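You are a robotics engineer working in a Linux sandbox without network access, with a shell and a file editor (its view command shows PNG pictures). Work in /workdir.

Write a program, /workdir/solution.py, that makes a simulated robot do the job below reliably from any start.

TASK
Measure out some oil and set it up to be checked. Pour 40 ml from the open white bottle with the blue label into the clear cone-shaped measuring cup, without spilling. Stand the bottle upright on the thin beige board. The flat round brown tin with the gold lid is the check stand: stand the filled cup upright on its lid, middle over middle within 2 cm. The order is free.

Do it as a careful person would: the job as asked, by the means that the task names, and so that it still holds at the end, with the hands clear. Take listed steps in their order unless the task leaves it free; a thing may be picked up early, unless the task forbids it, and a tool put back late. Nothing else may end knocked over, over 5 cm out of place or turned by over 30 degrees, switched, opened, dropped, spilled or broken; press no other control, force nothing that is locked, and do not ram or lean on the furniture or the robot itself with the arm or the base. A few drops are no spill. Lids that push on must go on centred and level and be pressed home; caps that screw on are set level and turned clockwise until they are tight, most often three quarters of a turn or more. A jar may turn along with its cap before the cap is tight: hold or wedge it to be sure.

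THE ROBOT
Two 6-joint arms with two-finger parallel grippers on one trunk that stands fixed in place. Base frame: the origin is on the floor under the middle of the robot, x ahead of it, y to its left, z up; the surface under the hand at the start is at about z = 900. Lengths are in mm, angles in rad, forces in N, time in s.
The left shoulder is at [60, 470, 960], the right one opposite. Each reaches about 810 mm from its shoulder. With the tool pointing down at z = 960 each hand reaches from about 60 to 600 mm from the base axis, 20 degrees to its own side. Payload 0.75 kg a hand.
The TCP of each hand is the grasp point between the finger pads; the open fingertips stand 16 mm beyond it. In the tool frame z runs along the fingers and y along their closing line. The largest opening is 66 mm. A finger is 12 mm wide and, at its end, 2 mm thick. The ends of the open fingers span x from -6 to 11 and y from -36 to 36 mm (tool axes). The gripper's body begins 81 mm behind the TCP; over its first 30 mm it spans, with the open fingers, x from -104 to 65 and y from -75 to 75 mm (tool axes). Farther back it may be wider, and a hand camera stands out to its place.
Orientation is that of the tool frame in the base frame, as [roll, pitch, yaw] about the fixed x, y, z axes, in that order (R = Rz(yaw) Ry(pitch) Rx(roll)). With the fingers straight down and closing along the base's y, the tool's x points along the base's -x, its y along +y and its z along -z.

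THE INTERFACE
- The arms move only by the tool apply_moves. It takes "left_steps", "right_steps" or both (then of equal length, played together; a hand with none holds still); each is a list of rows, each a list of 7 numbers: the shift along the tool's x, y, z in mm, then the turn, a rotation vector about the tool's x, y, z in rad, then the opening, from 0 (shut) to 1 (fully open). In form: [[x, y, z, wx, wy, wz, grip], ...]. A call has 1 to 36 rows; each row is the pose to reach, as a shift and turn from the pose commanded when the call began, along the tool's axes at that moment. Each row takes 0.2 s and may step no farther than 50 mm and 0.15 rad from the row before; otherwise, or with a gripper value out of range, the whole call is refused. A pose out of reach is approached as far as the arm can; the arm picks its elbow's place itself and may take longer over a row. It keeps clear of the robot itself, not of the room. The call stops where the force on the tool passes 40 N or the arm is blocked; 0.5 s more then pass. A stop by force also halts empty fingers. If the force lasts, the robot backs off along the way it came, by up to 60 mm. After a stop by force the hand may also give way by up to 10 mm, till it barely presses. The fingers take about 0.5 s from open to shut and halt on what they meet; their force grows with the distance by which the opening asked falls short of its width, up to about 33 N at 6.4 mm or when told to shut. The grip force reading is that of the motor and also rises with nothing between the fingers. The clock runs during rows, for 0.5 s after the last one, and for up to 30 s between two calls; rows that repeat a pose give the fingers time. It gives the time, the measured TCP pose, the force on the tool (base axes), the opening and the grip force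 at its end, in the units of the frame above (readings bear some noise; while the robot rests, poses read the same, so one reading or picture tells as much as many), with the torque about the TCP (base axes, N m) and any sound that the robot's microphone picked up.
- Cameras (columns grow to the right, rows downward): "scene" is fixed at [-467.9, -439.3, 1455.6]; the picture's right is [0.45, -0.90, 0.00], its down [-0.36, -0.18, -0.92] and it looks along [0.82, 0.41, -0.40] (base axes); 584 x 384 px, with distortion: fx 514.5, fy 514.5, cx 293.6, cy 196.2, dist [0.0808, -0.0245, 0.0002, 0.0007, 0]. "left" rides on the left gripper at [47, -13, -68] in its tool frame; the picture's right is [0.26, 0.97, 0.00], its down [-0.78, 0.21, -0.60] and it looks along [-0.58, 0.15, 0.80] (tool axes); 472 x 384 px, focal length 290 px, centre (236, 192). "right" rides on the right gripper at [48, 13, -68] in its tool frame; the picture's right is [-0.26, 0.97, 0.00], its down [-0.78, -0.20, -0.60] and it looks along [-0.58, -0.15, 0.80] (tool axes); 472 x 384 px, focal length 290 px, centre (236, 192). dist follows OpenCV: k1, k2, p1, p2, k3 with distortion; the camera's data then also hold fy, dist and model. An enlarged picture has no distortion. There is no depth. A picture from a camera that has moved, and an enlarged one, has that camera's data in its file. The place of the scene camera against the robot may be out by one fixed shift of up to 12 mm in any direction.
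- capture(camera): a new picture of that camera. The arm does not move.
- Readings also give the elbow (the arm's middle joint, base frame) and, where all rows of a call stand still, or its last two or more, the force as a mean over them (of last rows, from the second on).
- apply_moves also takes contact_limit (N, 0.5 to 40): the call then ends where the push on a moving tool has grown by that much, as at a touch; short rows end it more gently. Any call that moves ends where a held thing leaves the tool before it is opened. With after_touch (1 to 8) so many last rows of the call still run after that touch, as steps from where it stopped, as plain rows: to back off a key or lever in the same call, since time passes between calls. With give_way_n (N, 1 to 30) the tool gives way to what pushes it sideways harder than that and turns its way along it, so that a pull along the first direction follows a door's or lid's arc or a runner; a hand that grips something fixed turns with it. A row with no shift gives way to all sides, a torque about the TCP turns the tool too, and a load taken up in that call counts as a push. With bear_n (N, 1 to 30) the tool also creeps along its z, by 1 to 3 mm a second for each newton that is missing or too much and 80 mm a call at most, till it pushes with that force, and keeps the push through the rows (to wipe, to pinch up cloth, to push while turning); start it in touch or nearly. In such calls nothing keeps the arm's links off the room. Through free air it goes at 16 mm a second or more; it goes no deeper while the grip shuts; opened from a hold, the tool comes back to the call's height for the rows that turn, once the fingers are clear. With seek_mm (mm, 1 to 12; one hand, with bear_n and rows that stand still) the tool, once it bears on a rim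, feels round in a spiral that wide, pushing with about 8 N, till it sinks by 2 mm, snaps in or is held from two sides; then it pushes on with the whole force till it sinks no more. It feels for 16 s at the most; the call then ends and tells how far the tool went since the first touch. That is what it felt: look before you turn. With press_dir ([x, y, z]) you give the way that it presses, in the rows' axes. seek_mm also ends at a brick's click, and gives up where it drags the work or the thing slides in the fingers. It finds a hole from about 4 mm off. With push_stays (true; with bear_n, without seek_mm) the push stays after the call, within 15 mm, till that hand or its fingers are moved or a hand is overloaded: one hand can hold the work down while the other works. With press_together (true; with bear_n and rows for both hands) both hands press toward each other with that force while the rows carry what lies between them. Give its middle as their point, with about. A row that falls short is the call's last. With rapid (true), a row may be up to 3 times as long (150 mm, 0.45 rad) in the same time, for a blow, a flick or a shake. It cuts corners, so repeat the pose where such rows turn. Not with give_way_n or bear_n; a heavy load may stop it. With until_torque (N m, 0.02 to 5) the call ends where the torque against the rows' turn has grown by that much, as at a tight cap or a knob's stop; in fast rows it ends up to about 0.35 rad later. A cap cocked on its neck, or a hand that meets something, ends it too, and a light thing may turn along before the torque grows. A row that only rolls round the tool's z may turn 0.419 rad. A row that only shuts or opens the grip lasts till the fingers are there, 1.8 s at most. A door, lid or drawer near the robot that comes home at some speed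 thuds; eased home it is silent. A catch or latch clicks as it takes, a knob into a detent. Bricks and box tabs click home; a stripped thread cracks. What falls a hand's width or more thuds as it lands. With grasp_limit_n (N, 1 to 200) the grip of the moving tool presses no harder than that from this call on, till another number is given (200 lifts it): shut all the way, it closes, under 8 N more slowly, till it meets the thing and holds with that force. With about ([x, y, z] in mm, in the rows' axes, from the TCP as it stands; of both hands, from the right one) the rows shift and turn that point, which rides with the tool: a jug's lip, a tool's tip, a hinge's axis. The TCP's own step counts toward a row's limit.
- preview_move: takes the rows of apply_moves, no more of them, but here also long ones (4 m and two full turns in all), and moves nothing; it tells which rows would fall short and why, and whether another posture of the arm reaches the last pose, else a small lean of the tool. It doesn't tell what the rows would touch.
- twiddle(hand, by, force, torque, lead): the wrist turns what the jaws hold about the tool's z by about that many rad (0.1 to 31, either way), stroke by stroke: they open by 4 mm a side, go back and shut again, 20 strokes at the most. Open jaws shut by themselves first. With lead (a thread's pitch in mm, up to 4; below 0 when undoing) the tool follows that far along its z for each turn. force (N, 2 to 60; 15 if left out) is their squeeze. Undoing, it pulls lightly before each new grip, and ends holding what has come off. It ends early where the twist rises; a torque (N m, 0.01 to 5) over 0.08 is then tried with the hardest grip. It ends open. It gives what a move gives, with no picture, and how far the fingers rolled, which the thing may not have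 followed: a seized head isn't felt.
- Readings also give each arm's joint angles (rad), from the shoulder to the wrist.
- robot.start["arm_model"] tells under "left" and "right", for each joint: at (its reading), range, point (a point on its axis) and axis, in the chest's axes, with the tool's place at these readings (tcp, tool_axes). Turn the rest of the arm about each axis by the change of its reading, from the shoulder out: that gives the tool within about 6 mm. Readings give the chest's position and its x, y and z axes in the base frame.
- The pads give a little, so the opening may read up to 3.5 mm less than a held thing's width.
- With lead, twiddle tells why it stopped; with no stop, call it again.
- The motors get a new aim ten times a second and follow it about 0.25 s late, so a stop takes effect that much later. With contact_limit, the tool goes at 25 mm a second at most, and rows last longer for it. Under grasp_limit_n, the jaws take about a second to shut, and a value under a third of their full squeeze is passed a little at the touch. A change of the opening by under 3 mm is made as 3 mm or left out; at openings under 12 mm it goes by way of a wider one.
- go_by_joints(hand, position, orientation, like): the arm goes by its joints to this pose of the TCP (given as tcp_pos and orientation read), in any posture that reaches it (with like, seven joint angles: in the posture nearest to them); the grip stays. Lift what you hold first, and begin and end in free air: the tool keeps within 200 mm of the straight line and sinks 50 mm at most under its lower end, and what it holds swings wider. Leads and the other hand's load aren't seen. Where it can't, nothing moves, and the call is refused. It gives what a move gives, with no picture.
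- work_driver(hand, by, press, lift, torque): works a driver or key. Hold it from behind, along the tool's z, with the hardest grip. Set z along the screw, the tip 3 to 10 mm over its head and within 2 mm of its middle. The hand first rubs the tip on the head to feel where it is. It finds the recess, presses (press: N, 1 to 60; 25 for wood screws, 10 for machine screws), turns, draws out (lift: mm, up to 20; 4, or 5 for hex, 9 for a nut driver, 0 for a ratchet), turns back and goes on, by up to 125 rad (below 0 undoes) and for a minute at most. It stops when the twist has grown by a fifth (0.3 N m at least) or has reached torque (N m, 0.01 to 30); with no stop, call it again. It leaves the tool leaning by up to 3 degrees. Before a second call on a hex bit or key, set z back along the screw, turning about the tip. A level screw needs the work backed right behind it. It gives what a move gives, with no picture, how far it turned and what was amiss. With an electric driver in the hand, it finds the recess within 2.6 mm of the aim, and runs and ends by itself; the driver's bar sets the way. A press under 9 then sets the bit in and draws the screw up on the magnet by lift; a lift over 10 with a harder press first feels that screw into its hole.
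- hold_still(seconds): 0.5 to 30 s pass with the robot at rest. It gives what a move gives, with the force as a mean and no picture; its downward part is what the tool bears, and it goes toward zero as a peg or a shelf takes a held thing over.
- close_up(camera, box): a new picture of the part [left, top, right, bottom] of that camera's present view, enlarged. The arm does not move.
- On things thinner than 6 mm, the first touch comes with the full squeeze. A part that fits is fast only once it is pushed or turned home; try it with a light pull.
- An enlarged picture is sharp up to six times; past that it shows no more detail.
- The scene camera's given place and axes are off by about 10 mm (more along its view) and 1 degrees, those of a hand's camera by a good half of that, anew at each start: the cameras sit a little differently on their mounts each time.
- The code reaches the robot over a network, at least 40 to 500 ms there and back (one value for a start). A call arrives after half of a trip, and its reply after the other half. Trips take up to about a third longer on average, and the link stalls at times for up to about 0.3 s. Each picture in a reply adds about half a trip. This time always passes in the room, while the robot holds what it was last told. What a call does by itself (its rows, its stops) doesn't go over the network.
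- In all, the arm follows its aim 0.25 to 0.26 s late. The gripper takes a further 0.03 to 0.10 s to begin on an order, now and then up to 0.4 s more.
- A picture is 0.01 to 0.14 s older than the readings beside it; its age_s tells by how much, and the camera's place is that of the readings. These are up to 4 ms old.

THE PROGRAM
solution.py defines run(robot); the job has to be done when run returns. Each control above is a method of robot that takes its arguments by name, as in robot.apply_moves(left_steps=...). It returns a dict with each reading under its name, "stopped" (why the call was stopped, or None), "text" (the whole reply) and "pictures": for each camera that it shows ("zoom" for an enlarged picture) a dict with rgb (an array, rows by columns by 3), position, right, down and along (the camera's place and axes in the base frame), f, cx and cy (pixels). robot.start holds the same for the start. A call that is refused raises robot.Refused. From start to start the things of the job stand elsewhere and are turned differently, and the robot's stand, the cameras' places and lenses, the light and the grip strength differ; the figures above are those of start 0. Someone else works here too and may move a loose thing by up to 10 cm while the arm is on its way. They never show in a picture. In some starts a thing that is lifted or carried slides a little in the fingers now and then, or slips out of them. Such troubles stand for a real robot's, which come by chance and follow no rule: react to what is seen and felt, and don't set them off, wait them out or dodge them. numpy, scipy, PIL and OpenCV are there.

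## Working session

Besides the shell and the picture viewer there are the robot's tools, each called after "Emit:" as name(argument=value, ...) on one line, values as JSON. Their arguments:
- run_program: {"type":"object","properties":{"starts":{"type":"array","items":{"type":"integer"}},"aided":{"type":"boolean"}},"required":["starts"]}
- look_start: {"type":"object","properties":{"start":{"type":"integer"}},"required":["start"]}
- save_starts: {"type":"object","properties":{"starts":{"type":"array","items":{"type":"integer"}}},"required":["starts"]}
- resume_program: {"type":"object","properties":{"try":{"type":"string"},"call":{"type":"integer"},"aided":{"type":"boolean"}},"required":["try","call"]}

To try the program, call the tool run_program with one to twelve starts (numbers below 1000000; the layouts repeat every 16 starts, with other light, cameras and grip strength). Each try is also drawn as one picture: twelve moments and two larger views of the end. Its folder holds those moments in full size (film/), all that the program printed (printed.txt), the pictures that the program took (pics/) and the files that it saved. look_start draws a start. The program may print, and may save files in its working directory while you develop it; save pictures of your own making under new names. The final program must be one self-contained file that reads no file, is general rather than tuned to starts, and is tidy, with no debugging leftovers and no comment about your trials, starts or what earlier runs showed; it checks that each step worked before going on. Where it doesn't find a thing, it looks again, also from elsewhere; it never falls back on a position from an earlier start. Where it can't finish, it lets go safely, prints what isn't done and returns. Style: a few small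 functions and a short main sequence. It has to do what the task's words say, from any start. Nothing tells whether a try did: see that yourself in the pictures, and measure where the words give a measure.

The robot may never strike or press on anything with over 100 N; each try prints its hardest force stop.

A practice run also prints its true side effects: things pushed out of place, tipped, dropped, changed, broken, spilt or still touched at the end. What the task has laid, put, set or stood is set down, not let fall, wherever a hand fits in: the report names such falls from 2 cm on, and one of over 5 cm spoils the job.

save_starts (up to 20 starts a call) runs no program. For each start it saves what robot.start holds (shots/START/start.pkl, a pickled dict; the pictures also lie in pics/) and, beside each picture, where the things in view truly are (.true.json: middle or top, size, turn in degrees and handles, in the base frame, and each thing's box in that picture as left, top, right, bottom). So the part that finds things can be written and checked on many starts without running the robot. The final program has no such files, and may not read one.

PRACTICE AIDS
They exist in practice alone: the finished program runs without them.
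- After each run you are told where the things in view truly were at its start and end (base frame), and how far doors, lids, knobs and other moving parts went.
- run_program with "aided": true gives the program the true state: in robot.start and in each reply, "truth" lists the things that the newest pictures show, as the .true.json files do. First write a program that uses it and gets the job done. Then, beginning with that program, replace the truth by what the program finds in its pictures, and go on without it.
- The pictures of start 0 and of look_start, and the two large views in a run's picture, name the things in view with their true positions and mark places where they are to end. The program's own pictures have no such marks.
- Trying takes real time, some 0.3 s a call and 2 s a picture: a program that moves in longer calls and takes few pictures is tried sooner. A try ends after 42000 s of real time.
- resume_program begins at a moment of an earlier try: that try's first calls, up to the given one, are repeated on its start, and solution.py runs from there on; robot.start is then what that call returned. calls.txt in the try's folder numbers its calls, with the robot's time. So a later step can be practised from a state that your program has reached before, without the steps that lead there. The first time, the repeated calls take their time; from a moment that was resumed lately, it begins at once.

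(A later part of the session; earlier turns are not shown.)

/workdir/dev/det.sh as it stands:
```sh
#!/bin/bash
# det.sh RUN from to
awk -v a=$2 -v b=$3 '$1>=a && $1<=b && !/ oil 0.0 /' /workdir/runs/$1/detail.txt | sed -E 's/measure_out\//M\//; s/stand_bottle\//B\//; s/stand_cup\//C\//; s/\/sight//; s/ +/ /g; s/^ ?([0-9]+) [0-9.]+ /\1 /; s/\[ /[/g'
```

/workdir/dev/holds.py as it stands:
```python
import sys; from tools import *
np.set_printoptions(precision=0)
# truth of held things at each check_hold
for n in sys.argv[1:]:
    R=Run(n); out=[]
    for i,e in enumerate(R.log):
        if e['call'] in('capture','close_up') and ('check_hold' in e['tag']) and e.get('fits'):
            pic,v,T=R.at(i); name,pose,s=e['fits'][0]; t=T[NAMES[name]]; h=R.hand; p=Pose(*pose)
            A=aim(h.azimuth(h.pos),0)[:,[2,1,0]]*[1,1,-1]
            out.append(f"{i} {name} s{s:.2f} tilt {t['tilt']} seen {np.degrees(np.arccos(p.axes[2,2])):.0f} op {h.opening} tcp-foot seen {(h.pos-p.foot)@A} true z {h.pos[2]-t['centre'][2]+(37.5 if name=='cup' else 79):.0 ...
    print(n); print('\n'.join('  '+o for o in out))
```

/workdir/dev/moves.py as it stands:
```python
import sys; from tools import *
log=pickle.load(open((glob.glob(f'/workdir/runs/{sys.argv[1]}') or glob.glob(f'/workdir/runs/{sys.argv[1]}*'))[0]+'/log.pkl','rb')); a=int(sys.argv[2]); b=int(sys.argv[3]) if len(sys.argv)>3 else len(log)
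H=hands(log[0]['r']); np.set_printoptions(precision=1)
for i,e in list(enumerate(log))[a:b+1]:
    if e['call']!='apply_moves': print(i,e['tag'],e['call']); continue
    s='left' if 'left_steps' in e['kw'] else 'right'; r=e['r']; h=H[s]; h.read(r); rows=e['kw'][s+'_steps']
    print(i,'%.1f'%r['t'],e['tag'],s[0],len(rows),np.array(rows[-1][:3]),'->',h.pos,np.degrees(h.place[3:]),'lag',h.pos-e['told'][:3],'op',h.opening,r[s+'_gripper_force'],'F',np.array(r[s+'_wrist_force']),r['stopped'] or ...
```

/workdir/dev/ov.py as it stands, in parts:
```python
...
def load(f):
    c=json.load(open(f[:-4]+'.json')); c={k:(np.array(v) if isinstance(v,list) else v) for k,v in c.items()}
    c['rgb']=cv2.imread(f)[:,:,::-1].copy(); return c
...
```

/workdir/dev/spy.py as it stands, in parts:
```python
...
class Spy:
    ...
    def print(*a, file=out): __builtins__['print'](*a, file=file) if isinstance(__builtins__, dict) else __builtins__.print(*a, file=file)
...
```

Emit:
run_program(starts=[0,8,9,10,11], aided=true)

```text
start 0: the program ran to its end; ended at 267 s after 241 calls; force stops 0; side effects: none; picture: runs/022_start0/film.png
truly, at the start (base frame, mm): oil bottle middle [431.0, -173.0, 979.0], turned -139.0 degrees; measuring cup middle [458.0, -52.0, 938.0], turned -107.0 degrees; batch board middle [297.0, -383.0, 903.0], turned 90.0 degrees; wax tin middle [356.0, 172.0, 914.0], turned -110.0 degrees; lid middle [300.0, -130.0, 908.0], turned -90.0 degrees; hinge arm middle [547.0, -329.0, 940.0], turned to -0.0 degrees (shut 0.0, open 100.0); second cup bit middle [396.0, 809.0, 1102.0], turned to 0.0 degrees (shut 0.0, open 360.0); hinge arm middle [547.0, -411.0, 940.0], turned to -0.0 degrees (shut 0.0, open 100.0); second boring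 head middle [394.0, 809.0, 1290.0], slid to -0.0 (shut 0.0, open 192.0); cup hinge middle [565.0, -328.0, 910.0], turned -88.0 degrees; cup hinge middle [565.0, -412.0, 910.0], turned -93.0 degrees; hinge arm middle [625.0, -329.0, 940.0], turned to -0.0 degrees (shut 0.0, open 100.0); hinge arm middle [625.0, -412.0, 940.0], turned to -0.0 degrees (shut 0.0, open 100.0); door panel middle [644.0, 328.0, 963.0], turned -90.0 degrees; cup hinge middle [643.0, -328.0, 910.0], turned -86.0 degrees; door panel middle [644.0, 331.0, 945.0], turned -91.0 degrees
truly, at the end (base frame, mm): oil bottle middle [300.0, -385.0, 985.0], turned -155.0 degrees; measuring cup middle [359.0, 165.0, 966.0], turned -100.0 degrees; batch board middle [297.0, -383.0, 903.0], turned 90.0 degrees; wax tin middle [356.0, 172.0, 914.0], turned -110.0 degrees; lid middle [300.0, -130.0, 908.0], turned -90.0 degrees; door panel middle [644.0, 328.0, 963.0], turned -90.0 degrees; door panel middle [644.0, 331.0, 945.0], turned -91.0 degrees; door panel middle [645.0, 337.0, 927.0], turned -89.0 degrees; door panel middle [645.0, 340.0, 909.0], turned -90.0 degrees; bored door panel middle [640.0, -65.0, 909.0], turned -89.0 degrees
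truly, parts that move: hinge arm turns from 0 (shut) to 100 (open) degrees: -0 at the start, -0 to -0 on the way, -0 at the end; second cup bit turns from 0 (shut) to 360 (open) degrees: 0 at the start, 0 to 0 on the way, 0 at the end; hinge arm turns from 0 (shut) to 100 (open) degrees: -0 at the start, -0 to -0 on the way, -0 at the end; second boring head slides from 0 (shut) to 192 (open) mm: -0 at the start, -0 to -0 on the way, -0 at the end; hinge arm turns from 0 (shut) to 100 (open) degrees: -0 at the start, -0 to -0 on the way, -0 at the end; hinge arm turns from 0 (shut) to 100 (open) degrees: -0 at the start, -0 to -0 on the way, -0 at the end; hinge arm turns from 0 (shut) to 100 (open) degrees: -0 at the start, -0 to -0 on the way, -0 at the end; air valve lever turns from 0 (shut) to 90 (open) degrees: 90 at the start, 90 to 90 on the way, 90 at the end
159 The cup holds 41 ml.
187 The bottle stands on the board, 11 mm from its middle.
241 The cup stands on the tin, 7 mm from its middle.

start 8: the program ran to its end; ended at 309 s after 305 calls; force stops 0; side effects: none; picture: runs/022_start8/film.png
truly, at the start (base frame, mm): oil bottle middle [396.0, -99.0, 979.0], turned -154.0 degrees; measuring cup middle [426.0, -8.0, 938.0], turned 94.0 degrees; batch board middle [399.0, -359.0, 903.0], turned 150.0 degrees; wax tin middle [325.0, 125.0, 914.0], turned -46.0 degrees; lid middle [300.0, -130.0, 908.0], turned -90.0 degrees; hinge arm middle [547.0, -329.0, 940.0], turned to -0.0 degrees (shut 0.0, open 100.0); cup hinge middle [565.0, -328.0, 910.0], turned -88.0 degrees; hinge arm middle [547.0, -411.0, 940.0], turned to -0.0 degrees (shut 0.0, open 100.0); door panel middle [644.0, 328.0, 963.0], turned -90.0 degrees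; hinge arm middle [625.0, -329.0, 940.0], turned to -0.0 degrees (shut 0.0, open 100.0); door panel middle [644.0, 331.0, 945.0], turned -91.0 degrees; cup hinge middle [565.0, -412.0, 910.0], turned -93.0 degrees; door panel middle [645.0, 337.0, 927.0], turned -89.0 degrees
truly, at the end (base frame, mm): oil bottle middle [399.0, -348.0, 985.0], turned 176.0 degrees; measuring cup middle [322.0, 130.0, 966.0], turned 96.0 degrees; batch board middle [399.0, -359.0, 903.0], turned 150.0 degrees; wax tin middle [325.0, 125.0, 914.0], turned -46.0 degrees; lid middle [300.0, -130.0, 908.0], turned -90.0 degrees; door panel middle [644.0, 328.0, 963.0], turned -90.0 degrees; door panel middle [644.0, 331.0, 945.0], turned -91.0 degrees
truly, parts that move: hinge arm turns from 0 (shut) to 100 (open) degrees: -0 at the start, -0 to -0 on the way, -0 at the end; hinge arm turns from 0 (shut) to 100 (open) degrees: -0 at the start, -0 to -0 on the way, -0 at the end; hinge arm turns from 0 (shut) to 100 (open) degrees: -0 at the start, -0 to -0 on the way, -0 at the end; hinge arm turns from 0 (shut) to 100 (open) degrees: -0 at the start, -0 to -0 on the way, -0 at the end; hinge arm turns from 0 (shut) to 100 (open) degrees: -0 at the start, -0 to -0 on the way, -0 at the end; emergency stop button slides from 0 (shut) to 12 (open) mm: 0 at the start, 0 to 0 on the way, 0 at the end; air valve lever turns from 0 (shut) to 90 (open) degrees: 90 at the start, 90 to 90 on the way, 90 at the end; mains switch turns from 0 (shut) to 90 (open) degrees: 90 at the start, 90 to 90 on the way, 90 at the end
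168 The cup holds 40 ml.
234 The bottle stands on the board, 5 mm from its middle.
305 The cup stands on the tin, 7 mm from its middle.

start 9: the program ran to its end; ended at 330 s after 313 calls; force stops 0; side effects: none; picture: runs/022_start9/film.png
truly, at the start (base frame, mm): oil bottle middle [470.0, -131.0, 979.0], turned -100.0 degrees; measuring cup middle [404.0, 16.0, 938.0], turned 45.0 degrees; batch board middle [448.0, -392.0, 903.0], turned 124.0 degrees; wax tin middle [444.0, 168.0, 914.0], turned 31.0 degrees; lid middle [350.0, -130.0, 908.0], turned -90.0 degrees; second boring head middle [444.0, 809.0, 1290.0], slid to -0.0 (shut 0.0, open 192.0)
truly, at the end (base frame, mm): oil bottle middle [455.0, -386.0, 985.0], turned -127.0 degrees; measuring cup middle [443.0, 172.0, 966.0], turned 61.0 degrees; batch board middle [448.0, -392.0, 903.0], turned 124.0 degrees; wax tin middle [444.0, 168.0, 914.0], turned 31.0 degrees; lid middle [350.0, -130.0, 908.0], turned -90.0 degrees; door panel middle [694.0, 328.0, 963.0], turned -90.0 degrees; door panel middle [694.0, 331.0, 945.0], turned -91.0 degrees; door panel middle [695.0, 337.0, 927.0], turned -89.0 degrees; door panel middle [695.0, 340.0, 909.0], turned -90.0 degrees; bored door panel middle [690.0, -65.0, 909.0], turned -89.0 degrees
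truly, parts that move: second boring head slides from 0 (shut) to 192 (open) mm: -0 at the start, -0 to -0 on the way, -0 at the end; hinge arm turns from 0 (shut) to 100 (open) degrees: -0 at the start, -0 to -0 on the way, -0 at the end; hinge arm turns from 0 (shut) to 100 (open) degrees: -0 at the start, -0 to -0 on the way, -0 at the end; hinge arm turns from 0 (shut) to 100 (open) degrees: -0 at the start, -0 to -0 on the way, -0 at the end; drill bit turns from 0 (shut) to 360 (open) degrees: 0 at the start, 0 to 0 on the way, 0 at the end; hinge arm turns from 0 (shut) to 100 (open) degrees: -0 at the start, -0 to -0 on the way, -0 at the end; hinge arm turns from 0 (shut) to 100 (open) degrees: -0 at the start, -0 to -0 on the way, -0 at the end; hinge arm turns from 0 (shut) to 100 (open) degrees: -0 at the start, -0 to -0 on the way, -0 at the end
176 The cup holds 40 ml.
240 The bottle stands on the board, 8 mm from its middle.
313 The cup stands on the tin, 4 mm from its middle.

start 10: the program ran to its end; ended at 185 s after 162 calls; force stops 0; side effects: none; picture: runs/022_start10/film.png
truly, at the start (base frame, mm): oil bottle middle [516.0, -141.0, 979.0], turned -49.0 degrees; measuring cup middle [451.0, -30.0, 938.0], turned 138.0 degrees; batch board middle [439.0, -374.0, 903.0], turned -167.0 degrees; wax tin middle [405.0, 119.0, 914.0], turned 173.0 degrees; drill bit middle [446.0, -800.0, 1119.0], turned to 0.0 degrees (shut 0.0, open 360.0); drill head middle [444.0, -800.0, 1306.0], slid to -0.0 (shut 0.0, open 192.0)
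truly, at the end (base frame, mm): oil bottle middle [539.0, -116.0, 979.0], turned -48.0 degrees; measuring cup middle [451.0, -30.0, 938.0], turned 138.0 degrees; batch board middle [439.0, -374.0, 903.0], turned -167.0 degrees; wax tin middle [405.0, 119.0, 914.0], turned 173.0 degrees; drill bit middle [446.0, -800.0, 1119.0], turned to 0.0 degrees (shut 0.0, open 360.0); drill head middle [444.0, -800.0, 1306.0], slid to -0.0 (shut 0.0, open 192.0); hinge arm middle [597.0, -411.0, 940.0], turned to -0.0 degrees (shut 0.0, open 100.0); hinge arm middle [597.0, -329.0, 940.0], turned to -0.0 degrees (shut 0.0, open 100.0); cup hinge middle [615.0, -412.0, 910.0], turned -93.0 degrees; lid middle [350.0, -130.0, 908.0], turned -90.0 degrees; cup hinge middle [615.0, -328.0, 910.0], turned -88.0 degrees; hinge arm middle [675.0, -412.0, 940.0], turned to -0.0 degrees (shut 0.0, open 100.0)
truly, parts that move: drill bit turns from 0 (shut) to 360 (open) degrees: 0 at the start, 0 to 0 on the way, 0 at the end; drill head slides from 0 (shut) to 192 (open) mm: -0 at the start, -0 to -0 on the way, -0 at the end; hinge arm turns from 0 (shut) to 100 (open) degrees: -0 at the start, -0 to -0 on the way, -0 at the end; hinge arm turns from 0 (shut) to 100 (open) degrees: -0 at the start, -0 to -0 on the way, -0 at the end; hinge arm turns from 0 (shut) to 100 (open) degrees: -0 at the start, -0 to -0 on the way, -0 at the end; hinge arm turns from 0 (shut) to 100 (open) degrees: -0 at the start, -0 to -0 on the way, -0 at the end; hinge arm turns from 0 (shut) to 100 (open) degrees: -0 at the start, -0 to -0 on the way, -0 at the end; hinge arm turns from 0 (shut) to 100 (open) degrees: -0 at the start, -0 to -0 on the way, -0 at the end
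37 Trouble: the bottle has slipped.
69 Trouble: the right arm stopped: stopped in row 3 (right hand): the held thing left the tool; the commanded pose is now the measured one.
102 Trouble: the bottle has slipped.
151 Trouble: the right arm stopped: stopped in row 6 (right hand): the arm was blocked (hand on something outside); the commanded pose is now the measured one.
162 Not done: pour 40 ml of oil into the cup.
162 Not done: stand the bottle on the board.
162 Not done: stand the cup on the tin.

start 11: the program ran to its end; ended at 246 s after 260 calls; force stops 0; side effects: none; picture: runs/022_start11/film.png
truly, at the start (base frame, mm): oil bottle middle [455.0, 6.0, 979.0], turned -14.0 degrees; measuring cup middle [520.0, 96.0, 938.0], turned 14.0 degrees; batch board middle [370.0, -225.0, 903.0], turned -5.0 degrees; wax tin middle [368.0, 137.0, 914.0], turned 31.0 degrees; drill bit middle [446.0, -650.0, 1119.0], turned to 0.0 degrees (shut 0.0, open 360.0); drill head middle [444.0, -650.0, 1306.0], slid to -0.0 (shut 0.0, open 192.0); lid middle [350.0, 20.0, 908.0], turned -90.0 degrees; third depth wheel middle [400.0, -650.0, 1398.0], turned to 180.0 degrees (shut 0.0, open 180.0); hinge arm middle [597.0, -261.0, 940.0], turned to -0.0 degrees (shut 0.0, open 100.0)
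truly, at the end (base frame, mm): oil bottle middle [369.0, -217.0, 985.0], turned -25.0 degrees; measuring cup middle [370.0, 133.0, 966.0], turned 5.0 degrees; batch board middle [370.0, -225.0, 903.0], turned -5.0 degrees; wax tin middle [368.0, 137.0, 914.0], turned 31.0 degrees; lid middle [350.0, 20.0, 908.0], turned -90.0 degrees; hinge arm middle [597.0, -179.0, 940.0], turned to -0.0 degrees (shut 0.0, open 100.0); cup hinge middle [615.0, -178.0, 910.0], turned -88.0 degrees; hinge arm middle [597.0, -261.0, 940.0], turned to -0.0 degrees (shut 0.0, open 100.0)
truly, parts that move: drill bit turns from 0 (shut) to 360 (open) degrees: 0 at the start, 0 to 0 on the way, 0 at the end; drill head slides from 0 (shut) to 192 (open) mm: -0 at the start, -0 to -0 on the way, -0 at the end; third depth wheel turns from 0 (shut) to 180 (open) degrees: 180 at the start, 180 to 180 on the way, 180 at the end; hinge arm turns from 0 (shut) to 100 (open) degrees: -0 at the start, -0 to -0 on the way, -0 at the end; hinge arm turns from 0 (shut) to 100 (open) degrees: -0 at the start, -0 to -0 on the way, -0 at the end; hinge arm turns from 0 (shut) to 100 (open) degrees: -0 at the start, -0 to -0 on the way, -0 at the end; hinge arm turns from 0 (shut) to 100 (open) degrees: -0 at the start, -0 to -0 on the way, -0 at the end; hinge arm turns from 0 (shut) to 100 (open) degrees: -0 at the start, -0 to -0 on the way, -0 at the end
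170 The cup holds 40 ml.
213 The bottle stands on the board, 4 mm from its middle.
260 The cup stands on the tin, 5 mm from its middle.
```

```bash
cd /workdir/dev; ./det.sh 022_start10 12 152 | grep -v "board\| cup "; python moves.py 022_start10 17 37 | grep -v close_up| cut -c1-150;  python moves.py 022_start10 62 70 | grep -v close_up | cut -c1-150; python holds.py 022_start10
```

```text
16 M/take/find bottle 0.94 [529.9 -142.3 896. ] err [13.9 -1.3 -4. ] tilt 0.9
18 M/take/find bottle 0.88 [518.1 -143. 901.6] err [2.1 -2. 1.6] tilt 0.7
20 M/take bottle 0.91 [502.7 -125.1 900.1] err [-13.3 15.9 0.1] tilt 1.9
22 M/take bottle 0.96 [509.6 -125.2 902.5] err [-6.4 15.8 2.5] tilt 0.5
24 M/take bottle 0.95 [510.1 -127.7 901.9] err [-5.9 13.3 1.9] tilt 0.4
26 M/take bottle 0.95 [510.5 -128.2 901.9] err [-5.5 12.8 1.9] tilt 0.4
28 M/take bottle 0.90 [511. -128.3 902. ] err [-5. 12.7 2. ] tilt 0.3
37 M/take/check_hold bottle 0.11 [510.3 -125.4 986.2] err [-8.7 10.6 87.2] tilt 5.6
37 Trouble: the bottle has slipped.
53 M/take/find bottle 0.95 [523.8 -132. 902. ] err [3.8 3. 2. ] tilt 0.8
55 M/take bottle 0.92 [510.6 -118.7 901.4] err [-9.4 16.3 1.4] tilt 0.6
58 M/take bottle 0.95 [513.1 -119.1 902.3] err [-6.9 15.9 2.3] tilt 0.3
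61 M/take bottle 0.98 [512.5 -120.3 901.6] err [-7.5 14.7 1.6] tilt 0.8
63 M/take bottle 1.00 [514.5 -122.1 902.1] err [-5.5 12.9 2.1] tilt 0.6
65 M/take bottle 1.00 [514.5 -121.8 901.9] err [-5.5 13.2 1.9] tilt 0.5
69 Trouble: the right arm stopped: stopped in row 3 (right hand): the held thing left the tool; the commanded pose is now the measured one.
83 M/take/find bottle 0.88 [529.3 -121.4 901.8] err [3.3 3.6 1.8] tilt 0.8
85 M/take bottle 0.92 [515.4 -110.4 901. ] err [-10.6 14.6 1. ] tilt 0.9
88 M/take bottle 0.95 [518.9 -109.2 902.7] err [-7.1 15.8 2.7] tilt 0.5
92 M/take bottle 1.00 [519.6 -111.8 902. ] err [-6.4 13.2 2. ] tilt 0.4
95 M/take bottle 1.00 [519. -112.4 901.7] err [-7. 12.6 1.7] tilt 0.7
97 M/take bottle 0.95 [520.6 -112.9 901.9] err [-5.4 12.1 1.9] tilt 0.4
102 M/take/check_hold bottle 0.85 [529.4 -106.4 922.1] err [3.4 15.6 5.1] tilt 6.4
102 Trouble: the bottle has slipped.
151 Trouble: the right arm stopped: stopped in row 6 (right hand): the arm was blocked (hand on something outside); the commanded pose is now the measured one.
17 23.2 measure_out/take/find/go r 6 [   5.3 -138.8   61.1] -> [ 399.9 -232.3 1095. ] [64.9 -0.8] lag [-1.4  1.6  1.2] op 66.0 0.0 F [1.  1.5 6.3]  
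19 25.7 measure_out/take/go r 8 [ 2.9  4.9 90.2] -> [ 429.5 -210.  1010.5] [11.4 -0.9] lag [ 1.3 -0.7 -0.6] op 66.0 0.1 F [2.8 2.2 7.1]  
21 27.1 measure_out/take/go r 3 [-1.9 22.1 40.9] -> [ 446.7 -172.3  999.5] [13.2  0. ] lag [-1.8 -4.4 -5.7] op 66.0 0.1 F [-10.  -10.   -0.5]  
23 28.2 measure_out/take/go r 2 [-5.4 -1.2 30.2] -> [ 471.9 -152.5  997.5] [12.4  0.9] lag [-1.6 -2.3 -6.5] op 66.0 0.1 F [-11.5  -7.4   0.2]  
25 29.4 measure_out/take/go r 2 [ 0.5 -3.2 14.5] -> [ 484.1 -145.6  994.5] [12.4  0.7] lag [-2.5 -1.5 -6.1] op 66.0 0.1 F [-12.2  -7.7  -1.1]  
27 30.6 measure_out/take/go r 2 [ 0.9 -1.9 17. ] -> [ 497.7 -137.4  988.9] [12.8  0.4] lag [-3.2 -1.8 -7.3] op 66.0 0.0 F [-12.   -9.7   0.6]  
29 32.0 measure_out/take/go r 3 [-0.4 -1.1 16.5] -> [ 510.8 -128.1  986. ] [12.8  0.3] lag [-3.6 -1.4 -7.2] op 66.0 0.0 F [-12.9  -8.1   0.5]  
30 33.5 measure_out/take/squeeze r 1 [0. 0. 0.] -> [ 512.2 -128.8  986.3] [12.7  0.5] lag [-2.2 -2.1 -6.9] op 55.2 33.1 F [-8.9 -7.2  1.7]  
31 34.9 measure_out/take/go r 4 [-39.2   0.6  -8.2] -> [ 513.9 -127.3 1001.5] [15.2  0.3] lag [ -0.5  -0.6 -31.7] op 55.2 32.9 F [ -2.6  -1.7 -12.2]  
32 36.6 measure_out/take/go r 3 [-23.8   0.2  -7.3] -> [ 513.7 -127.3 1043.1] [11.   0.3] lag [  1.    0.9 -14.9] op 26.5 32.1 F [ 2.7  3.1 -0.5]  
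33 37.6 measure_out/take/go r 2 [16.9 -0.6  0.6] -> [ 512.5 -127.6 1043. ] [10.4  0.2] lag [1.3 2.1 1.8] op 26.2 32.0 F [8.8 7.1 7.3]  
34 38.6 measure_out/take/go r 2 [16.6 -1.2  2.2] -> [ 512.5 -128.1 1043. ] [10.4  0.3] lag [ 1.6  2.8 18.5] op 26.2 31.7 F [ 6.6  8.8 13.2]  
35 39.5 measure_out/take/go r 2 [16.4 -0.8  3.2] -> [ 512.4 -128.3 1043.1] [10.5  0.3] lag [ 1.8  3.3 35.3] op 26.2 32.3 F [ 5.3  4.4 19.6]  
36 40.5 measure_out/take/go r 2 [16.3 -0.8  4.1] -> [ 513.1 -129.3 1043.2] [10.6  0.8] lag [ 2.7  2.8 52.2] op 26.2 32.5 F [-3.4 -3.6 22.8]  
37 measure_out/take/check_hold capture
62 72.8 measure_out/take/go r 2 [ 1.1 -2.6 15.4] -> [ 488.4 -140.3  995.9] [12.1  0.4] lag [  -4.1   -0.8 -123. ] op 66.0 0.1 F [-12.6  -8.7  -1. ]  
64 74.0 measure_out/take/go r 2 [ 2.4 -0.7 17.7] -> [ 502.9 -131.3  990.4] [13.3  0.2] lag [  -3.4   -1.6 -122.8] op 66.0 0.1 F [-13.   -8.2   0.1]  
66 75.4 measure_out/take/go r 3 [ 1.2 -0.8 16.2] -> [ 516.5 -122.   983.6] [13.2  0.7] lag [  -2.6   -1.2 -125.1] op 66.0 0.0 F [-12.6  -7.9   1.7]  
67 76.9 measure_out/take/squeeze r 1 [0. 0. 0.] -> [ 517.8 -122.7  984. ] [13.3  1. ] lag [  -1.3   -1.9 -124.7] op 55.0 32.8 F [-11.3  -9.    1.4]  
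68 78.3 measure_out/take/go r 4 [-39.2   1.2  -8.1] -> [ 519.7 -122.  1000.3] [15.7  1. ] lag [   0.6   -1.2 -148.4] op 55.0 32.5 F [ -0.9  -2.5 -11.9
69 80.5 measure_out/take/go r 3 [-22.8   1.3  -6.7] -> [ 518.7 -120.3 1042.8] [11.1  0.8] lag [0. 0. 0.] op 26.9 32.5 F [1.7 0.8 3.4] stopped in row 3
70 81.3 let_go/release/squeeze l 1 [0. 0. 0.] -> [ 342.1  116.  1093.5] [63.2 -0.6] lag [-0.2  0.3 -0.7] op 66.0 0.0 F [-3.9  4.3 -4.3]  
022_start10
  37 bottle s0.11 tilt 2 seen 6 op 26.2 tcp-foot seen [ 0. -5. 57.] true z 143
  102 bottle s0.85 tilt 6 seen 6 op 55.0 tcp-foot seen [ -9.  -0. 101.] true z 103
```

```bash
cd /workdir/dev; python moves.py 022_start10 38 52 | grep -v close_up| cut -c1-190;  python moves.py 022_start10 98 162 | grep -v close_up | grep " r " | cut -c1-150; ./det.sh 022_start10 103 162; cat moves.py
```

```text
38 41.5 let_go/release/squeeze l 1 [0. 0. 0.] -> [ 344.3  105.4 1090.4] [63.8 -0. ] lag [-0.2  0.7 -2.8] op 66.0 0.1 F [-2.9  3.3  0.1]  
39 43.7 let_go/release/go l 8 [ 58.8   0.4 -50.2] -> [ 301.8  159.9 1104.4] [64.4 -0. ] lag [ 3.4 -3.9 -7.5] op 66.0 0.0 F [  9.7 -10.7   6.1]  
40 44.7 let_go/release/go l 2 [-20.3  -0.1 -40.8] -> [ 298.6  164.9 1153.2] [64.  -0.1] lag [ 0.2  1.1 -4.3] op 66.0 0.0 F [ -7.3   7.5 -10. ]  
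41 47.3 let_go/go l 10 [ 196.2  197.8 -128.1] -> [ 311.   466.4 1178.9] [67.7 -1.1] lag [ 1.3 -2.6 -5.4] op 66.0 0.0 F [ 1.2 -0.5 -9.2]  
42 48.3 let_go/release/squeeze r 1 [0. 0. 0.] -> [ 510.8 -131.1  990.7] [17.8  1.1] lag [ 0.4  1.  -0.3] op 66.0 0.1 F [1.5 2.9 3.9]  
43 50.5 let_go/release/go r 8 [  4.9  -0.3 -77.1] -> [ 452.1 -176.4  993.6] [19.8  1.3] lag [  1.6   0.8 -16.2] op 66.0 0.0 F [12.5  8.6 -3. ]  
44 52.0 let_go/release/go r 6 [-148.9    5.2  -47.6] -> [ 452.  -176.1 1087.4] [20.3  1.2] lag [  1.5   1.1 -78.8] op 66.0 0.2 F [-1.3  0.8 -9.6]  
45 52.7 let_go/release/go r 3 [-59.6   1.8 -19.1] -> [ 451.4 -176.2 1091. ] [20.2  1.3] lag [   0.8    1.3 -137.8] op 66.0 0.2 F [ -1.7   0.3 -10.5]  
46 54.1 let_go/release/go r 2 [-56.5   1.5 -17. ] -> [ 453.9 -173.7 1149.4] [19.5  1.4] lag [   2.6    4.  -138.4] op 66.0 0.1 F [ -0.8   0.  -10.4]  
47 57.2 let_go/go r 12 [  49.5 -153.1 -289. ] -> [ 306.7 -472.2 1202.6] [67.3  1.1] lag [  -0.6    1.7 -115.8] op 66.0 0.0 F [ -6.6   1.7 -13.9]  
48 58.8 measure_out/find/go r 5 [64.9 54.8 99.5] -> [ 289.8 -419.1 1087.2] [67.1 -0. ] lag [   1.8   -1.6 -114.6] op 66.0 0.1 F [ 8.1 -0.7 10.1]  
50 62.2 measure_out/find/go l 13 [  10.7 -353.1   96.3] -> [ 340.8  119.9 1091.1] [63.7 -0.6] lag [-1.5  4.2 -3.1] op 66.0 0.1 F [-9.2 12.2 -7.3]  
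52 65.2 measure_out/take/find/go r 8 [-125.2  170.6   56.5] -> [ 383.6 -225.2 1080.3] [66.6  0.5] lag [  -1.6   -4.  -121.3] op 66.0 0.0 F [-9.9 -7.7 -6.3]  
98 115.3 measure_out/take/go r 3 [ 0.4 -1.3 16.8] -> [ 522.1 -112.3  987.2] [13.3  0.7] lag [-1.9 -0.9  4.4] op 65.8 0.1 F [-12.1 -11.2   0.1]  
99 116.8 measure_out/take/squeeze r 1 [0. 0. 0.] -> [ 522.5 -112.2  987.2] [13.3  0.6] lag [-1.5 -0.8  4.4] op 55.0 32.6 F [-11.1  -8.8   1.6]  
100 118.2 measure_out/take/go r 4 [-38.9   0.4  -9.4] -> [ 522.7 -112.3 1004.4] [15.4  0.5] lag [ -1.3  -0.9 -18.4] op 57.0 0.6 F [-2.2  0.  -9.1]  
101 119.4 measure_out/take/go r 3 [-22.1   0.4  -5.5] -> [ 522.5 -111.8 1022.8] [14.   0.5] lag [ -1.3  -0.5 -22.8] op 55.0 32.7 F [ -1.4  -0.3 -11. ]
107 127.2 let_go/carry/go r 1 [-3.6  0.  -1.2] -> [ 523.2 -111.  1027.9] [13.4  0.6] lag [ -0.2   0.6 -21.5] op 55.0 33.1 F [ 3.3  4.7 -8. ]  
108 128.0 let_go/carry/go r 1 [ 0.9 -0.5 -1.1] -> [ 523.  -111.2 1029.3] [13.2  0.6] lag [  0.3   1.6 -19.4] op 55.0 33.0 F [ 6.   6.5 -6.8]  
109 128.8 let_go/lower r 1 [ 3.9 -0.1  0.7] -> [ 523.4 -110.5 1032.9] [12.2  0.6] lag [  0.7   2.3 -11.8] op 55.0 33.0 F [12.4 10.6 -2. ]  
110 129.5 let_go/lower r 1 [ 3.9 -0.1  0.7] -> [ 523.4 -111.  1033.5] [11.8  0.6] lag [ 0.7  1.8 -7.2] op 55.0 32.9 F [8.4 9.6 0.5]  
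111 130.3 let_go/lower r 1 [ 3.9 -0.1  0.7] -> [ 523.3 -111.3 1033.9] [11.3  0.5] lag [ 0.6  1.5 -2.8] op 55.0 32.9 F [7.3 6.2 1.7]  
112 131.1 let_go/lower r 1 [ 3.9 -0.1  0.7] -> [ 522.8 -111.7 1034.1] [10.9  0.6] lag [0.1 1.1 1.4] op 55.0 32.8 F [5.1 4.3 3. ]  
113 131.9 let_go/lower r 1 [ 3.9 -0.1  0.7] -> [ 522.7 -112.1 1034.9] [10.4  0.7] lag [-0.   0.7  6.2] op 55.0 33.0 F [3.  2.5 5.9]  
114 132.7 let_go/lower r 1 [ 3.9 -0.1  0.7] -> [ 522.7 -112.1 1032.1] [10.4  0.7] lag [-0.   0.7  7.4] op 55.0 32.7 F [3.  2.  6.6]  
115 133.5 let_go/lower r 1 [ 3.9 -0.1  0.7] -> [ 522.2 -112.4 1027.8] [10.4  0.8] lag [-0.5  0.4  7.1] op 55.0 32.7 F [3.4 1.7 5.4]  
116 134.3 let_go/lower r 1 [ 3.9 -0.1  0.7] -> [ 522.4 -112.6 1023. ] [10.4  0.8] lag [-0.3  0.2  6.3] op 55.0 32.6 F [3.5 2.3 6.3]  
117 135.1 let_go/lower r 1 [ 3.9 -0.1  0.7] -> [ 522.1 -112.7 1018.6] [10.4  0.8] lag [-0.6  0.1  5.9] op 55.0 33.3 F [2.2 3.3 4.2]  
118 135.9 let_go/lower r 1 [ 3.9 -0.1  0.7] -> [ 522.4 -112.6 1015.6] [10.5  0.8] lag [-0.3  0.2  6.9] op 55.0 32.8 F [4.1 3.5 6.5]  
119 136.7 let_go/lower r 1 [ 3.9 -0.1  0.7] -> [ 522.1 -112.8 1011.7] [10.4  0.8] lag [-0.6  0.   7. ] op 55.0 32.6 F [3.3 3.2 5.6]  
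120 137.4 let_go/lower r 1 [ 3.9 -0.1  0.7] -> [ 522.5 -112.8 1007.2] [10.5  0.8] lag [-0.2  0.   6.5] op 55.0 33.2 F [3.7 3.4 6.2]  
121 138.2 let_go/lower r 1 [ 3.9 -0.1  0.7] -> [ 522.7 -112.5 1005.6] [10.1  0.8] lag [-0.   0.3  8.9] op 55.0 32.5 F [2.6 2.3 6.8]  
122 139.0 let_go/lower r 1 [ 3.9 -0.1  0.7] -> [ 523.2 -112.1 1005.5] [9.6 0.8] lag [ 0.5  0.7 12.8] op 55.0 32.8 F [1.8 0.9 8.1]  
123 139.8 let_go/lower r 1 [ 3.9 -0.1  0.7] -> [ 523.6 -111.8 1005.3] [9.1 0.8] lag [ 0.9  1.  16.6] op 55.0 32.9 F [3.4 3.1 9.3]  
124 140.6 let_go/lower r 1 [-7.9  0.1 -1.5] -> [ 523.5 -112.  1005.3] [9.1 0.8] lag [0.8 0.8 8.6] op 55.0 32.6 F [3.1 2.7 0.3]  
125 142.0 let_go/release/squeeze r 1 [0. 0. 0.] -> [ 523.5 -112.  1005.3] [9.2 0.9] lag [0.8 0.8 8.6] op 66.0 0.0 F [1.7 1.9 1.8]  
126 144.2 let_go/release/go r 8 [ -4.5   0.  -77.2] -> [ 465.  -158.2 1009.4] [11.6  0.8] lag [ 1.6  0.4 -6. ] op 66.0 0.1 F [11.7  8.8 -3.1]  
127 146.0 let_go/release/go r 5 [-138.2    1.8  -26.1] -> [ 464.5 -159.6 1144. ] [12.1  0.6] lag [  1.1  -1.  -12. ] op 66.0 0.0 F [  0.3  -1.  -10.6]
128 146.9 let_go/go r 13 [  20.4 -151.5 -313.2] -> [ 460.4 -165.2 1151. ] [12.7  0.8] lag [151.6 303.7 -41. ] op 66.0 0.0 F [9.1 7.3 0.2]  
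129 147.7 let_go/go r 15 [ 127.3 -305.8  -81.1] -> [ 460.6 -166.7 1149.9] [13.2  1.1] lag [302.3 606.9 -71.1] op 66.0 0.0 F [ 7.6  6.  -3.3]  
130 150.8 let_go/go r 10 [-178.1 -234.7 -169.5] -> [ 484.3 -356.2 1299.4] [ 57.9 -13.9] lag [476.7 720.6  48.3] op 66.0 0.1 F [-8.8  2.  -6.8]  
131 151.7 let_go/go r 6 [-110.2 -163.5 -136.8] -> [ 489.7 -357.9 1291. ] [ 59.4 -14.4] lag [656.5 832.6 159.3] op 66.0 0.1 F [10.4  0.   7.4]  
132 152.5 let_go/go r 6 [ -89.  -120.3 -186.6] -> [ 491.1 -357.9 1289.6] [ 59.4 -14.3] lag [837.7 944.6 268.9] op 66.0 0.0 F [11.5 -0.8  9. ]  
133 153.4 let_go/go r 6 [ -60.4  -96.7 -210.7] -> [ 484.2 -360.6 1297.5] [ 58.7 -14.3] lag [1012.  1053.9  386.4] op 66.0 0.2 F [-8.6  0.1 -6.5]  
134 154.2 measure_out/find/go r 10 [-140.4  -61.7 -250.3] -> [ 483.3 -360.9 1298.5] [ 58.6 -14.4] lag [1207.7 1106.4  598.8] op 66.0 0.1 F [-7.5  1.  
135 154.9 measure_out/find/go r 10 [-109.5  -55.2 -266.7] -> [ 483.4 -361.1 1298.4] [ 58.7 -14.5] lag [1403.5 1158.6  811.1] op 66.0 0.1 F [-7.5  2.4 
136 155.7 measure_out/find/go r 10 [ -89.4  -67.  -271.4] -> [ 483.4 -362.1 1298.4] [ 58.7 -14.6] lag [1599.3 1209.9 1023.4] op 66.0 0.1 F [-6.3  1.2 
137 156.5 measure_out/find/go r 10 [ -86.6  -87.  -266.4] -> [ 485.9 -362.8 1293.3] [ 59.8 -14.9] lag [1797.6 1260.4 1230.6] op 66.0 0.1 F [6.1 0.8 6.
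138 157.3 measure_out/find/go r 10 [-103.5 -109.6 -249.2] -> [ 485.4 -363.8 1294.5] [ 59.5 -14.8] lag [1995.5 1310.  1439. ] op 66.0 0.1 F [-5.1  1.  
139 158.1 measure_out/find/go r 10 [-132.5 -114.7 -233. ] -> [ 483.4 -364.7 1298. ] [ 59.1 -14.9] lag [2191.3 1358.6 1650.9] op 66.0 0.0 F [-6.8  1.5 
141 159.1 measure_out/find/go r 7 [-196.9 -126.3 -150.4] -> [ 483.3 -365.6 1298.1] [ 59.  -14.9] lag [2419.5 1414.9 1799.3] op 66.0 0.0 F [-3.3  2.7 -
142 159.9 measure_out/find/go r 7 [-240.   -97.6  -99.8] -> [ 483.  -365.6 1298.6] [ 59.  -14.9] lag [2647.3 1470.7 1947.9] op 66.0 0.0 F [-5.5  1.3 -
143 160.7 measure_out/find/go r 7 [-269.8  -48.8  -44. ] -> [ 483.  -365.6 1298.7] [ 59.  -14.9] lag [2875.1 1526.5 2096.7] op 66.0 0.1 F [-4.2  0.9 -
144 161.5 measure_out/find/go r 7 [-277.    13.7   14.9] -> [ 483.  -365.7 1298.7] [ 58.9 -14.9] lag [3103.  1582.2 2245.4] op 66.0 0.1 F [-5.3 -0.1 -
145 162.3 measure_out/find/go r 7 [-256.5   77.1   73.5] -> [ 486.4 -366.8 1296.8] [ 58.8 -14.4] lag [3334.2 1636.8 2392.3] op 66.0 0.1 F [-6.4 -0.4 -
146 163.1 measure_out/find/go r 7 [-208.8  130.4  132. ] -> [ 485.3 -363.6 1299.3] [ 58.3 -14.1] lag [3564.3 1694.6 2541.6] op 66.0 0.2 F [-5.2 -0.7 -
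148 165.2 measure_out/find/go r 7 [-91.9 225.2 157.1] -> [ 453.1 -124.6 1302.5] [41.  22.7] lag [3779.6 1899.  2691.2] op 66.0 0.1 F [-6.5 -4.7 -6. ] 
149 166.0 measure_out/find/go r 8 [-189.3   55.8  267.3] -> [ 454.8 -121.5 1301.1] [40.8 22.8] lag [3996.6 2106.2 2839.4] op 66.0 0.1 F [-3.7 -3.4 -0.
150 168.1 measure_out/find/go r 8 [-56.4 -75.1 321.2] -> [ 596.9   28.9 1143.7] [18.5 12.4] lag [4355.7 2463.8 2830.3] op 66.0 0.0 F [-11.3  -7.6  -0.
151 169.8 measure_out/find/go r 12 [ 384.4 -153.2  292.7] -> [ 624.2   61.  1115.8] [-7.5  9.3] lag [0. 0. 0.] op 66.0 0.1 F [ 8.5 10.2 -3.6] stopped 
156 174.6 let_go/release/squeeze r 1 [0. 0. 0.] -> [ 627.    58.2 1111.5] [-6.3  8.4] lag [ 2.8 -2.8 -4.3] op 66.0 0.0 F [ 6.5  6.2 -3.6]  
157 176.8 let_go/release/go r 8 [-27.9   5.  -71.9] -> [ 586.5    1.8 1116.7] [-4.9  8.8] lag [ 17.2  -8.1 -17.8] op 66.0 0.0 F [18.5 17.  -0.2]  
158 178.1 let_go/release/go r 3 [-11.9  15.9  -5. ] -> [ 573.3    1.1 1130.5] [-6.3  8.8] lag [ 18.4 -14.1 -17.6] op 66.0 0.1 F [19.5 15.6 -0.5]  
159 178.8 let_go/release/go r 1 [-19.   3.   3.] -> [ 571.4    1.3 1143.8] [-6.   8.7] lag [ 16.5 -13.9 -23.8] op 66.0 0.0 F [-2.2 -3.  -8.8]  
160 182.8 let_go/go r 17 [-137.5 -134.  -504.8] -> [ 397.1 -512.  1218.3] [ 67.6 -20.7] lag [103.7 -56.   14.5] op 66.0 0.1 F [-11.1   3.  -15.3]  
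161 184.0 let_go/go r 3 [93.  46.7  3.4] -> [ 308.9 -493.5 1177.9] [ 72.9 -14.5] lag [102.7 -79.6  12.4] op 66.0 0.1 F [ 9.3 -0.7  8.8]  
162 185.0 let_go/go r 2 [-0.9 23.7  1.1] -> [ 303.7 -471.2 1178.7] [71.8 -1.7] lag [ 96.5 -80.9  11.1] op 66.0 0.1 F [ 8.7 -3.8 10.2]  
140 M/find board 0.00 [393.3 -420.9 901.4] err [-45.7 -46.9 1.4] tilt 0.0
147 M/find board 0.00 [288.3 -525.9 901.4] err [-150.7 -151.9 1.4] tilt 0.0
151 Trouble: the right arm stopped: stopped in row 6 (right hand): the arm was blocked (hand on something outside); the commanded pose is now the measured one.
162 Not done: pour 40 ml of oil into the cup.
162 Not done: stand the bottle on the board.
162 Not done: stand the cup on the tin.
import sys; from tools import *
log=pickle.load(open((glob.glob(f'/workdir/runs/{sys.argv[1]}') or glob.glob(f'/workdir/runs/{sys.argv[1]}*'))[0]+'/log.pkl','rb')); a=int(sys.argv[2]); b=int(sys.argv[3]) if len(sys.argv)>3 else len(log)
H=hands(log[0]['r']); np.set_printoptions(precision=1)
for i,e in list(enumerate(log))[a:b+1]:
    if e['call']!='apply_moves': print(i,e['tag'],e['call']); continue
    s='left' if 'left_steps' in e['kw'] else 'right'; r=e['r']; h=H[s]; h.read(r); rows=e['kw'][s+'_steps']
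    print(i,'%.1f'%r['t'],e['tag'],s[0],len(rows),np.array(rows[-1][:3]),'->',h.pos,np.degrees(h.place[3:]),'lag',h.pos-e['told'][:3],'op',h.opening,r[s+'_gripper_force'],'F',np.array(r[s+'_wrist_force']),r['stopped'] or '',r.get('sound') or r.get('sounds') or '')
```

```bash
cd /workdir/dev; sed -n '43,48p;127,131p' ../runs/022_start10/calls.txt | cut -c1-300; python - <<'E'
from tools import *
L=pickle.load(open('/workdir/runs/022_start10/log.pkl','rb'))
print(L[44]['r'].keys())
for i in (42,43,44,45,46,47,125,126,127,128,129,130,131):
    print(i,np.degrees(L[i]['r']['right_joint angles']).round(1),{k:v for k,v in L[i]['r'].items() if not k.startswith(('left','right','chest','truth','pict'))})
print(L[0]['r']['arm_model']['right']['range'])
E
```

```text
43 50.5 s apply_moves
44 52.0 s apply_moves
45 52.7 s apply_moves
46 54.1 s apply_moves
47 57.2 s apply_moves
48 58.8 s apply_moves
127 146.0 s apply_moves
128 146.9 s apply_moves
129 147.7 s apply_moves
130 150.8 s apply_moves
131 151.7 s apply_moves
dict_keys(['stopped', 't', 'left_tcp_pos', 'left_orientation', 'left_wrist_force', 'left_ft_torque', 'left_opening', 'left_gripper_force', 'left_joint angles', 'left_elbow', 'right_tcp_pos', 'right_orientation', 'right_wrist_force', 'right_ft_torque', 'right_opening', 'right_gripper_force', 'right_joint angles', 'right_elbow', 'right hand out of reach, approached as far as the arm can', "right joints allow a turn about the tool's z of", 'chest position', 'chest axes', 'truth', 'pictures'])
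42 [ 36.9  15.1   0.  112.4  -0.2 -19.7   1.2] {'stopped': None, 't': 48.3}
43 [ 36.8   2.8   0.  127.8   0.  -20.8   1.2] {'stopped': None, 't': 50.5}
44 [ 36.9  -6.9   0.  118.2   6.2  -1.   -5. ] {'stopped': None, 't': 52.0}
45 [ 36.9  -7.3   0.  117.7   6.8  -0.2  -5.5] {'stopped': None, 't': 52.7}
46 [ 37.3  -9.6   0.  109.1  -4.4  10.2   5.8] {'stopped': None, 't': 54.1}
47 [  0.4 -29.8   0.   92.6  -1.2  94.5   1.8] {'stopped': None, 't': 57.2}
125 [ 37.4  19.    0.  109.6  -1.6 -29.4   2.2] {'stopped': None, 't': 142.0}
126 [ 37.4   6.5   0.  125.7  -0.9 -30.4   1.6] {'stopped': None, 't': 144.2}
127 [ 37.4  -6.5   0.  111.7  -6.7  -3.1   7.2] {'stopped': None, 't': 146.0}
128 [ 37.2  -8.1   0.  111.6  -8.6  -0.7   9.3] {'stopped': None, 't': 146.9}
129 [ 37.1  -8.2   0.  111.6  -8.5  -0.2   9.5] {'stopped': None, 't': 147.7}
130 [ -1.7  24.    0.   14.9  43.1 112.7 -12.4] {'stopped': None, 't': 150.8}
131 [ -1.9  24.5   0.   16.1  43.2 112.6 -13.1] {'stopped': None, 't': 151.7}
[[-3.05433, 3.05433], [-1.81514, 1.22173], [0.0, 0.0], [0.03491, 3.10669], [-3.05433, 3.05433], [-1.8326, 2.19911], [-3.05433, 3.05433]]
```

```bash
cd /workdir/dev; python - <<'E'
from tools import *
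import collections
C=collections.Counter()
for d in sorted(glob.glob('/workdir/runs/0[12]*/log.pkl')):
    try: L=pickle.load(open(d,'rb'))
    except Exception: continue
    out=[]
    for i,e in enumerate(L):
        if e['call']!='apply_moves': continue
        ks=[k for k in e['r'] if ' ' in k and not k.startswith('chest') and not k.endswith('joint angles')]
        for k in ks: C[k]+=1
        if ks and d.split('/')[-2]>='016': out.append((i,e['tag'],{k[:22]:e['r'][k] for k in ks if 'allow' not in k}))
    if out: print(d.split('/')[-2],len(out),out[:3])
print(C)
L=pickle.load(open('/workdir/runs/022_start10/log.pkl','rb'))
for i in (44,45,46,128,129,130,131): print(i,{k:v for k,v in L[i]['r'].items() if 'reach' in k or 'allow' in k})
print(L[151]['r']['text'][:900])
E
```

```text
016_start0 148 [(1, 'measure_out/find/go', {}), (3, 'measure_out/find/go', {}), (5, 'measure_out/find/go', {})]
017_start1 161 [(1, 'measure_out/find/go', {}), (3, 'measure_out/find/go', {}), (5, 'measure_out/find/go', {})]
017_start13 71 [(1, 'measure_out/find/go', {}), (3, 'measure_out/find/go', {}), (5, 'measure_out/find/go', {})]
017_start2 264 [(1, 'measure_out/find/go', {}), (3, 'measure_out/find/go', {}), (5, 'measure_out/find/go', {})]
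017_start3 52 [(1, 'measure_out/find/go', {}), (3, 'measure_out/find/go', {}), (5, 'measure_out/find/go', {})]
018_start13 5 [(1, 'find/go', {}), (3, 'find/go', {}), (5, 'find/go', {})]
018_start25 5 [(1, 'find/go', {}), (3, 'find/go', {}), (5, 'find/go', {})]
018_start26 4 [(1, 'find/go', {}), (3, 'find/go', {}), (5, 'go', {})]
018_start27 4 [(1, 'find/go', {}), (3, 'find/go', {}), (5, 'go', {})]
018_start28 4 [(1, 'find/go', {}), (3, 'find/go', {}), (5, 'go', {})]
018_start3 4 [(1, 'find/go', {}), (3, 'find/go', {}), (5, 'go', {})]
018_start30 5 [(1, 'find/go', {}), (3, 'find/go', {}), (5, 'find/go', {})]
018_start31 5 [(1, 'find/go', {}), (3, 'find/go', {}), (5, 'find/go', {})]
018_start34 5 [(1, 'find/go', {}), (3, 'find/go', {}), (5, 'find/go', {})]
018_start39 5 [(1, 'find/go', {}), (3, 'find/go', {}), (5, 'find/go', {})]
019_start1 166 [(1, 'measure_out/find/go', {}), (3, 'measure_out/find/go', {}), (5, 'measure_out/find/go', {})]
019_start13 93 [(1, 'measure_out/find/go', {}), (3, 'measure_out/find/go', {}), (5, 'measure_out/find/go', {})]
020_start13 175 [(1, 'measure_out/find/go', {}), (3, 'measure_out/find/go', {}), (5, 'measure_out/find/go', {})]
020_start2 181 [(1, 'measure_out/find/go', {}), (3, 'measure_out/find/go', {}), (5, 'measure_out/find/go', {})]
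020_start3 150 [(1, 'measure_out/find/go', {}), (3, 'measure_out/find/go', {}), (5, 'measure_out/find/go', {})]
020_start7 177 [(1, 'measure_out/find/go', {}), (3, 'measure_out/find/go', {}), (5, 'measure_out/find/go', {})]
021_start0 252 [(1, 'measure_out/find/go', {}), (3, 'measure_out/find/go', {}), (5, 'measure_out/find/go', {})]
021_start4 164 [(1, 'measure_out/find/go', {}), (3, 'measure_out/find/go', {}), (5, 'measure_out/find/go', {})]
021_start5 191 [(1, 'measure_out/find/go', {}), (3, 'measure_out/find/go', {}), (5, 'measure_out/find/go', {})]
021_start6 171 [(1, 'measure_out/find/go', {}), (3, 'measure_out/find/go', {}), (5, 'measure_out/find/go', {})]
022_start0 138 [(1, 'measure_out/find/go', {}), (3, 'measure_out/find/go', {}), (5, 'measure_out/find/go', {})]
022_start10 128 [(1, 'measure_out/find/go', {}), (3, 'measure_out/find/go', {}), (5, 'measure_out/find/go', {})]
022_start11 152 [(1, 'measure_out/find/go', {}), (3, 'measure_out/find/go', {}), (5, 'measure_out/find/go', {})]
022_start8 193 [(1, 'measure_out/find/go', {}), (3, 'measure_out/find/go', {}), (5, 'measure_out/find/go', {})]
022_start9 197 [(1, 'measure_out/find/go', {}), (3, 'measure_out/find/go', {}), (5, 'measure_out/find/go', {})]
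Counter({"right joints allow a turn about the tool's z of": 2196, "left joints allow a turn about the tool's z of": 1203, 'stops so far': 176, 'left_mean force': 173, 'right_mean force': 173, 'right hand out of reach, approached as far as the arm can': 46, 'hardest press of base, trunk or arm so far': 12, 'left hand out of reach, approached as far as the arm can': 2, 'stopped in row 3 (right hand)': 2, 'stopped in row 2 (right hand)': 1, 'stopped in row 3 (left hand)': 1, 'stopped in row 14 (right hand)': 1, 'stopped in row 1 (left hand)': 1, 'the right wrist leant on something, up to 40 N': 1, 'stopped in row 6 (right hand)': 1, 'the right wrist leant on something, up to 7 N': 1, 'the right wrist leant on something, up to 5 N': 1, 'the right wrist leant on something, up to 4 N': 1, 'the right forearm leant on something, up to 4 N': 1})
44 {'right hand out of reach, approached as far as the arm can': "row 4 (row 4: the arm can't take that pose from this posture; short by 4.0 mm and 0.0 rad)", "right joints allow a turn about the tool's z of": [4.712, -3.491]}
45 {'right hand out of reach, approached as far as the arm can': "row 1 (row 1: the arm can't take that pose from this posture; short by 18.0 mm and 0.0 rad)", "right joints allow a turn about the tool's z of": [5.411, -4.014]}
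46 {"right joints allow a turn about the tool's z of": [2.967, -3.142]}
128 {'right hand out of reach, approached as far as the arm can': "row 1 (row 1: the arm can't take that pose from this posture; short by 17.0 mm and 0.052 rad)", "right joints allow a turn about the tool's z of": [4.189, -5.236]}
129 {'right hand out of reach, approached as far as the arm can': "row 1 (row 1: the arm can't take that pose from this posture; short by 21.0 mm and 0.105 rad)", "right joints allow a turn about the tool's z of": [6.109, -6.109]}
130 {'right hand out of reach, approached as far as the arm can': 'row 7 (row 7: the arm is stretched; short by 8.0 mm and 0.017 rad)', "right joints allow a turn about the tool's z of": [3.316, -2.793]}
131 {'right hand out of reach, approached as far as the arm can': 'row 1 (row 1: the arm is stretched; short by 39.0 mm and 0.07 rad)', "right joints allow a turn about the tool's z of": [3.316, -2.793]}
t: 169.8
left_tcp_pos: [310.3, 469.2, 1186.0]
left_orientation: [-3.133, 0.421, -3.13]
left_wrist_force: [-0.2, -1.0, 0.3]
left_ft_torque: [0.02, -0.03, 0.03]
left_opening: 66.0
left_gripper_force: 0.0
left_joint angles: [0.002, -0.548, 0.0, 1.703, 0.003, 1.567, 0.01]
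left_elbow: [-45.9, 469.9, 1247.0]
right_tcp_pos: [624.2, 61.0, 1115.8]
right_orientation: [0.813, 1.384, 1.78]
right_wrist_force: [8.5, 10.2, -3.6]
right_ft_torque: [0.11, -0.1, 0.44]
right_opening: 66.0
right_gripper_force: 0.1
right_joint angles: [0.686, 0.979, 0.0, 0.548, 1.887, 0.283, -1.728]
right_elbow: [278.0, -291.0, 1078.0]
right hand out of reach, approached as far as the arm can: row 5 (row 5: joint 2 at its end (1 is at the shoulder); short by 23.0 mm and 0.035 rad)
right joints allow a turn about the tool's z of: [4.712, -1.396]
the right wrist leant on something, up to 40 N
chest position: [-0.2, 0.1, 960.0]
```

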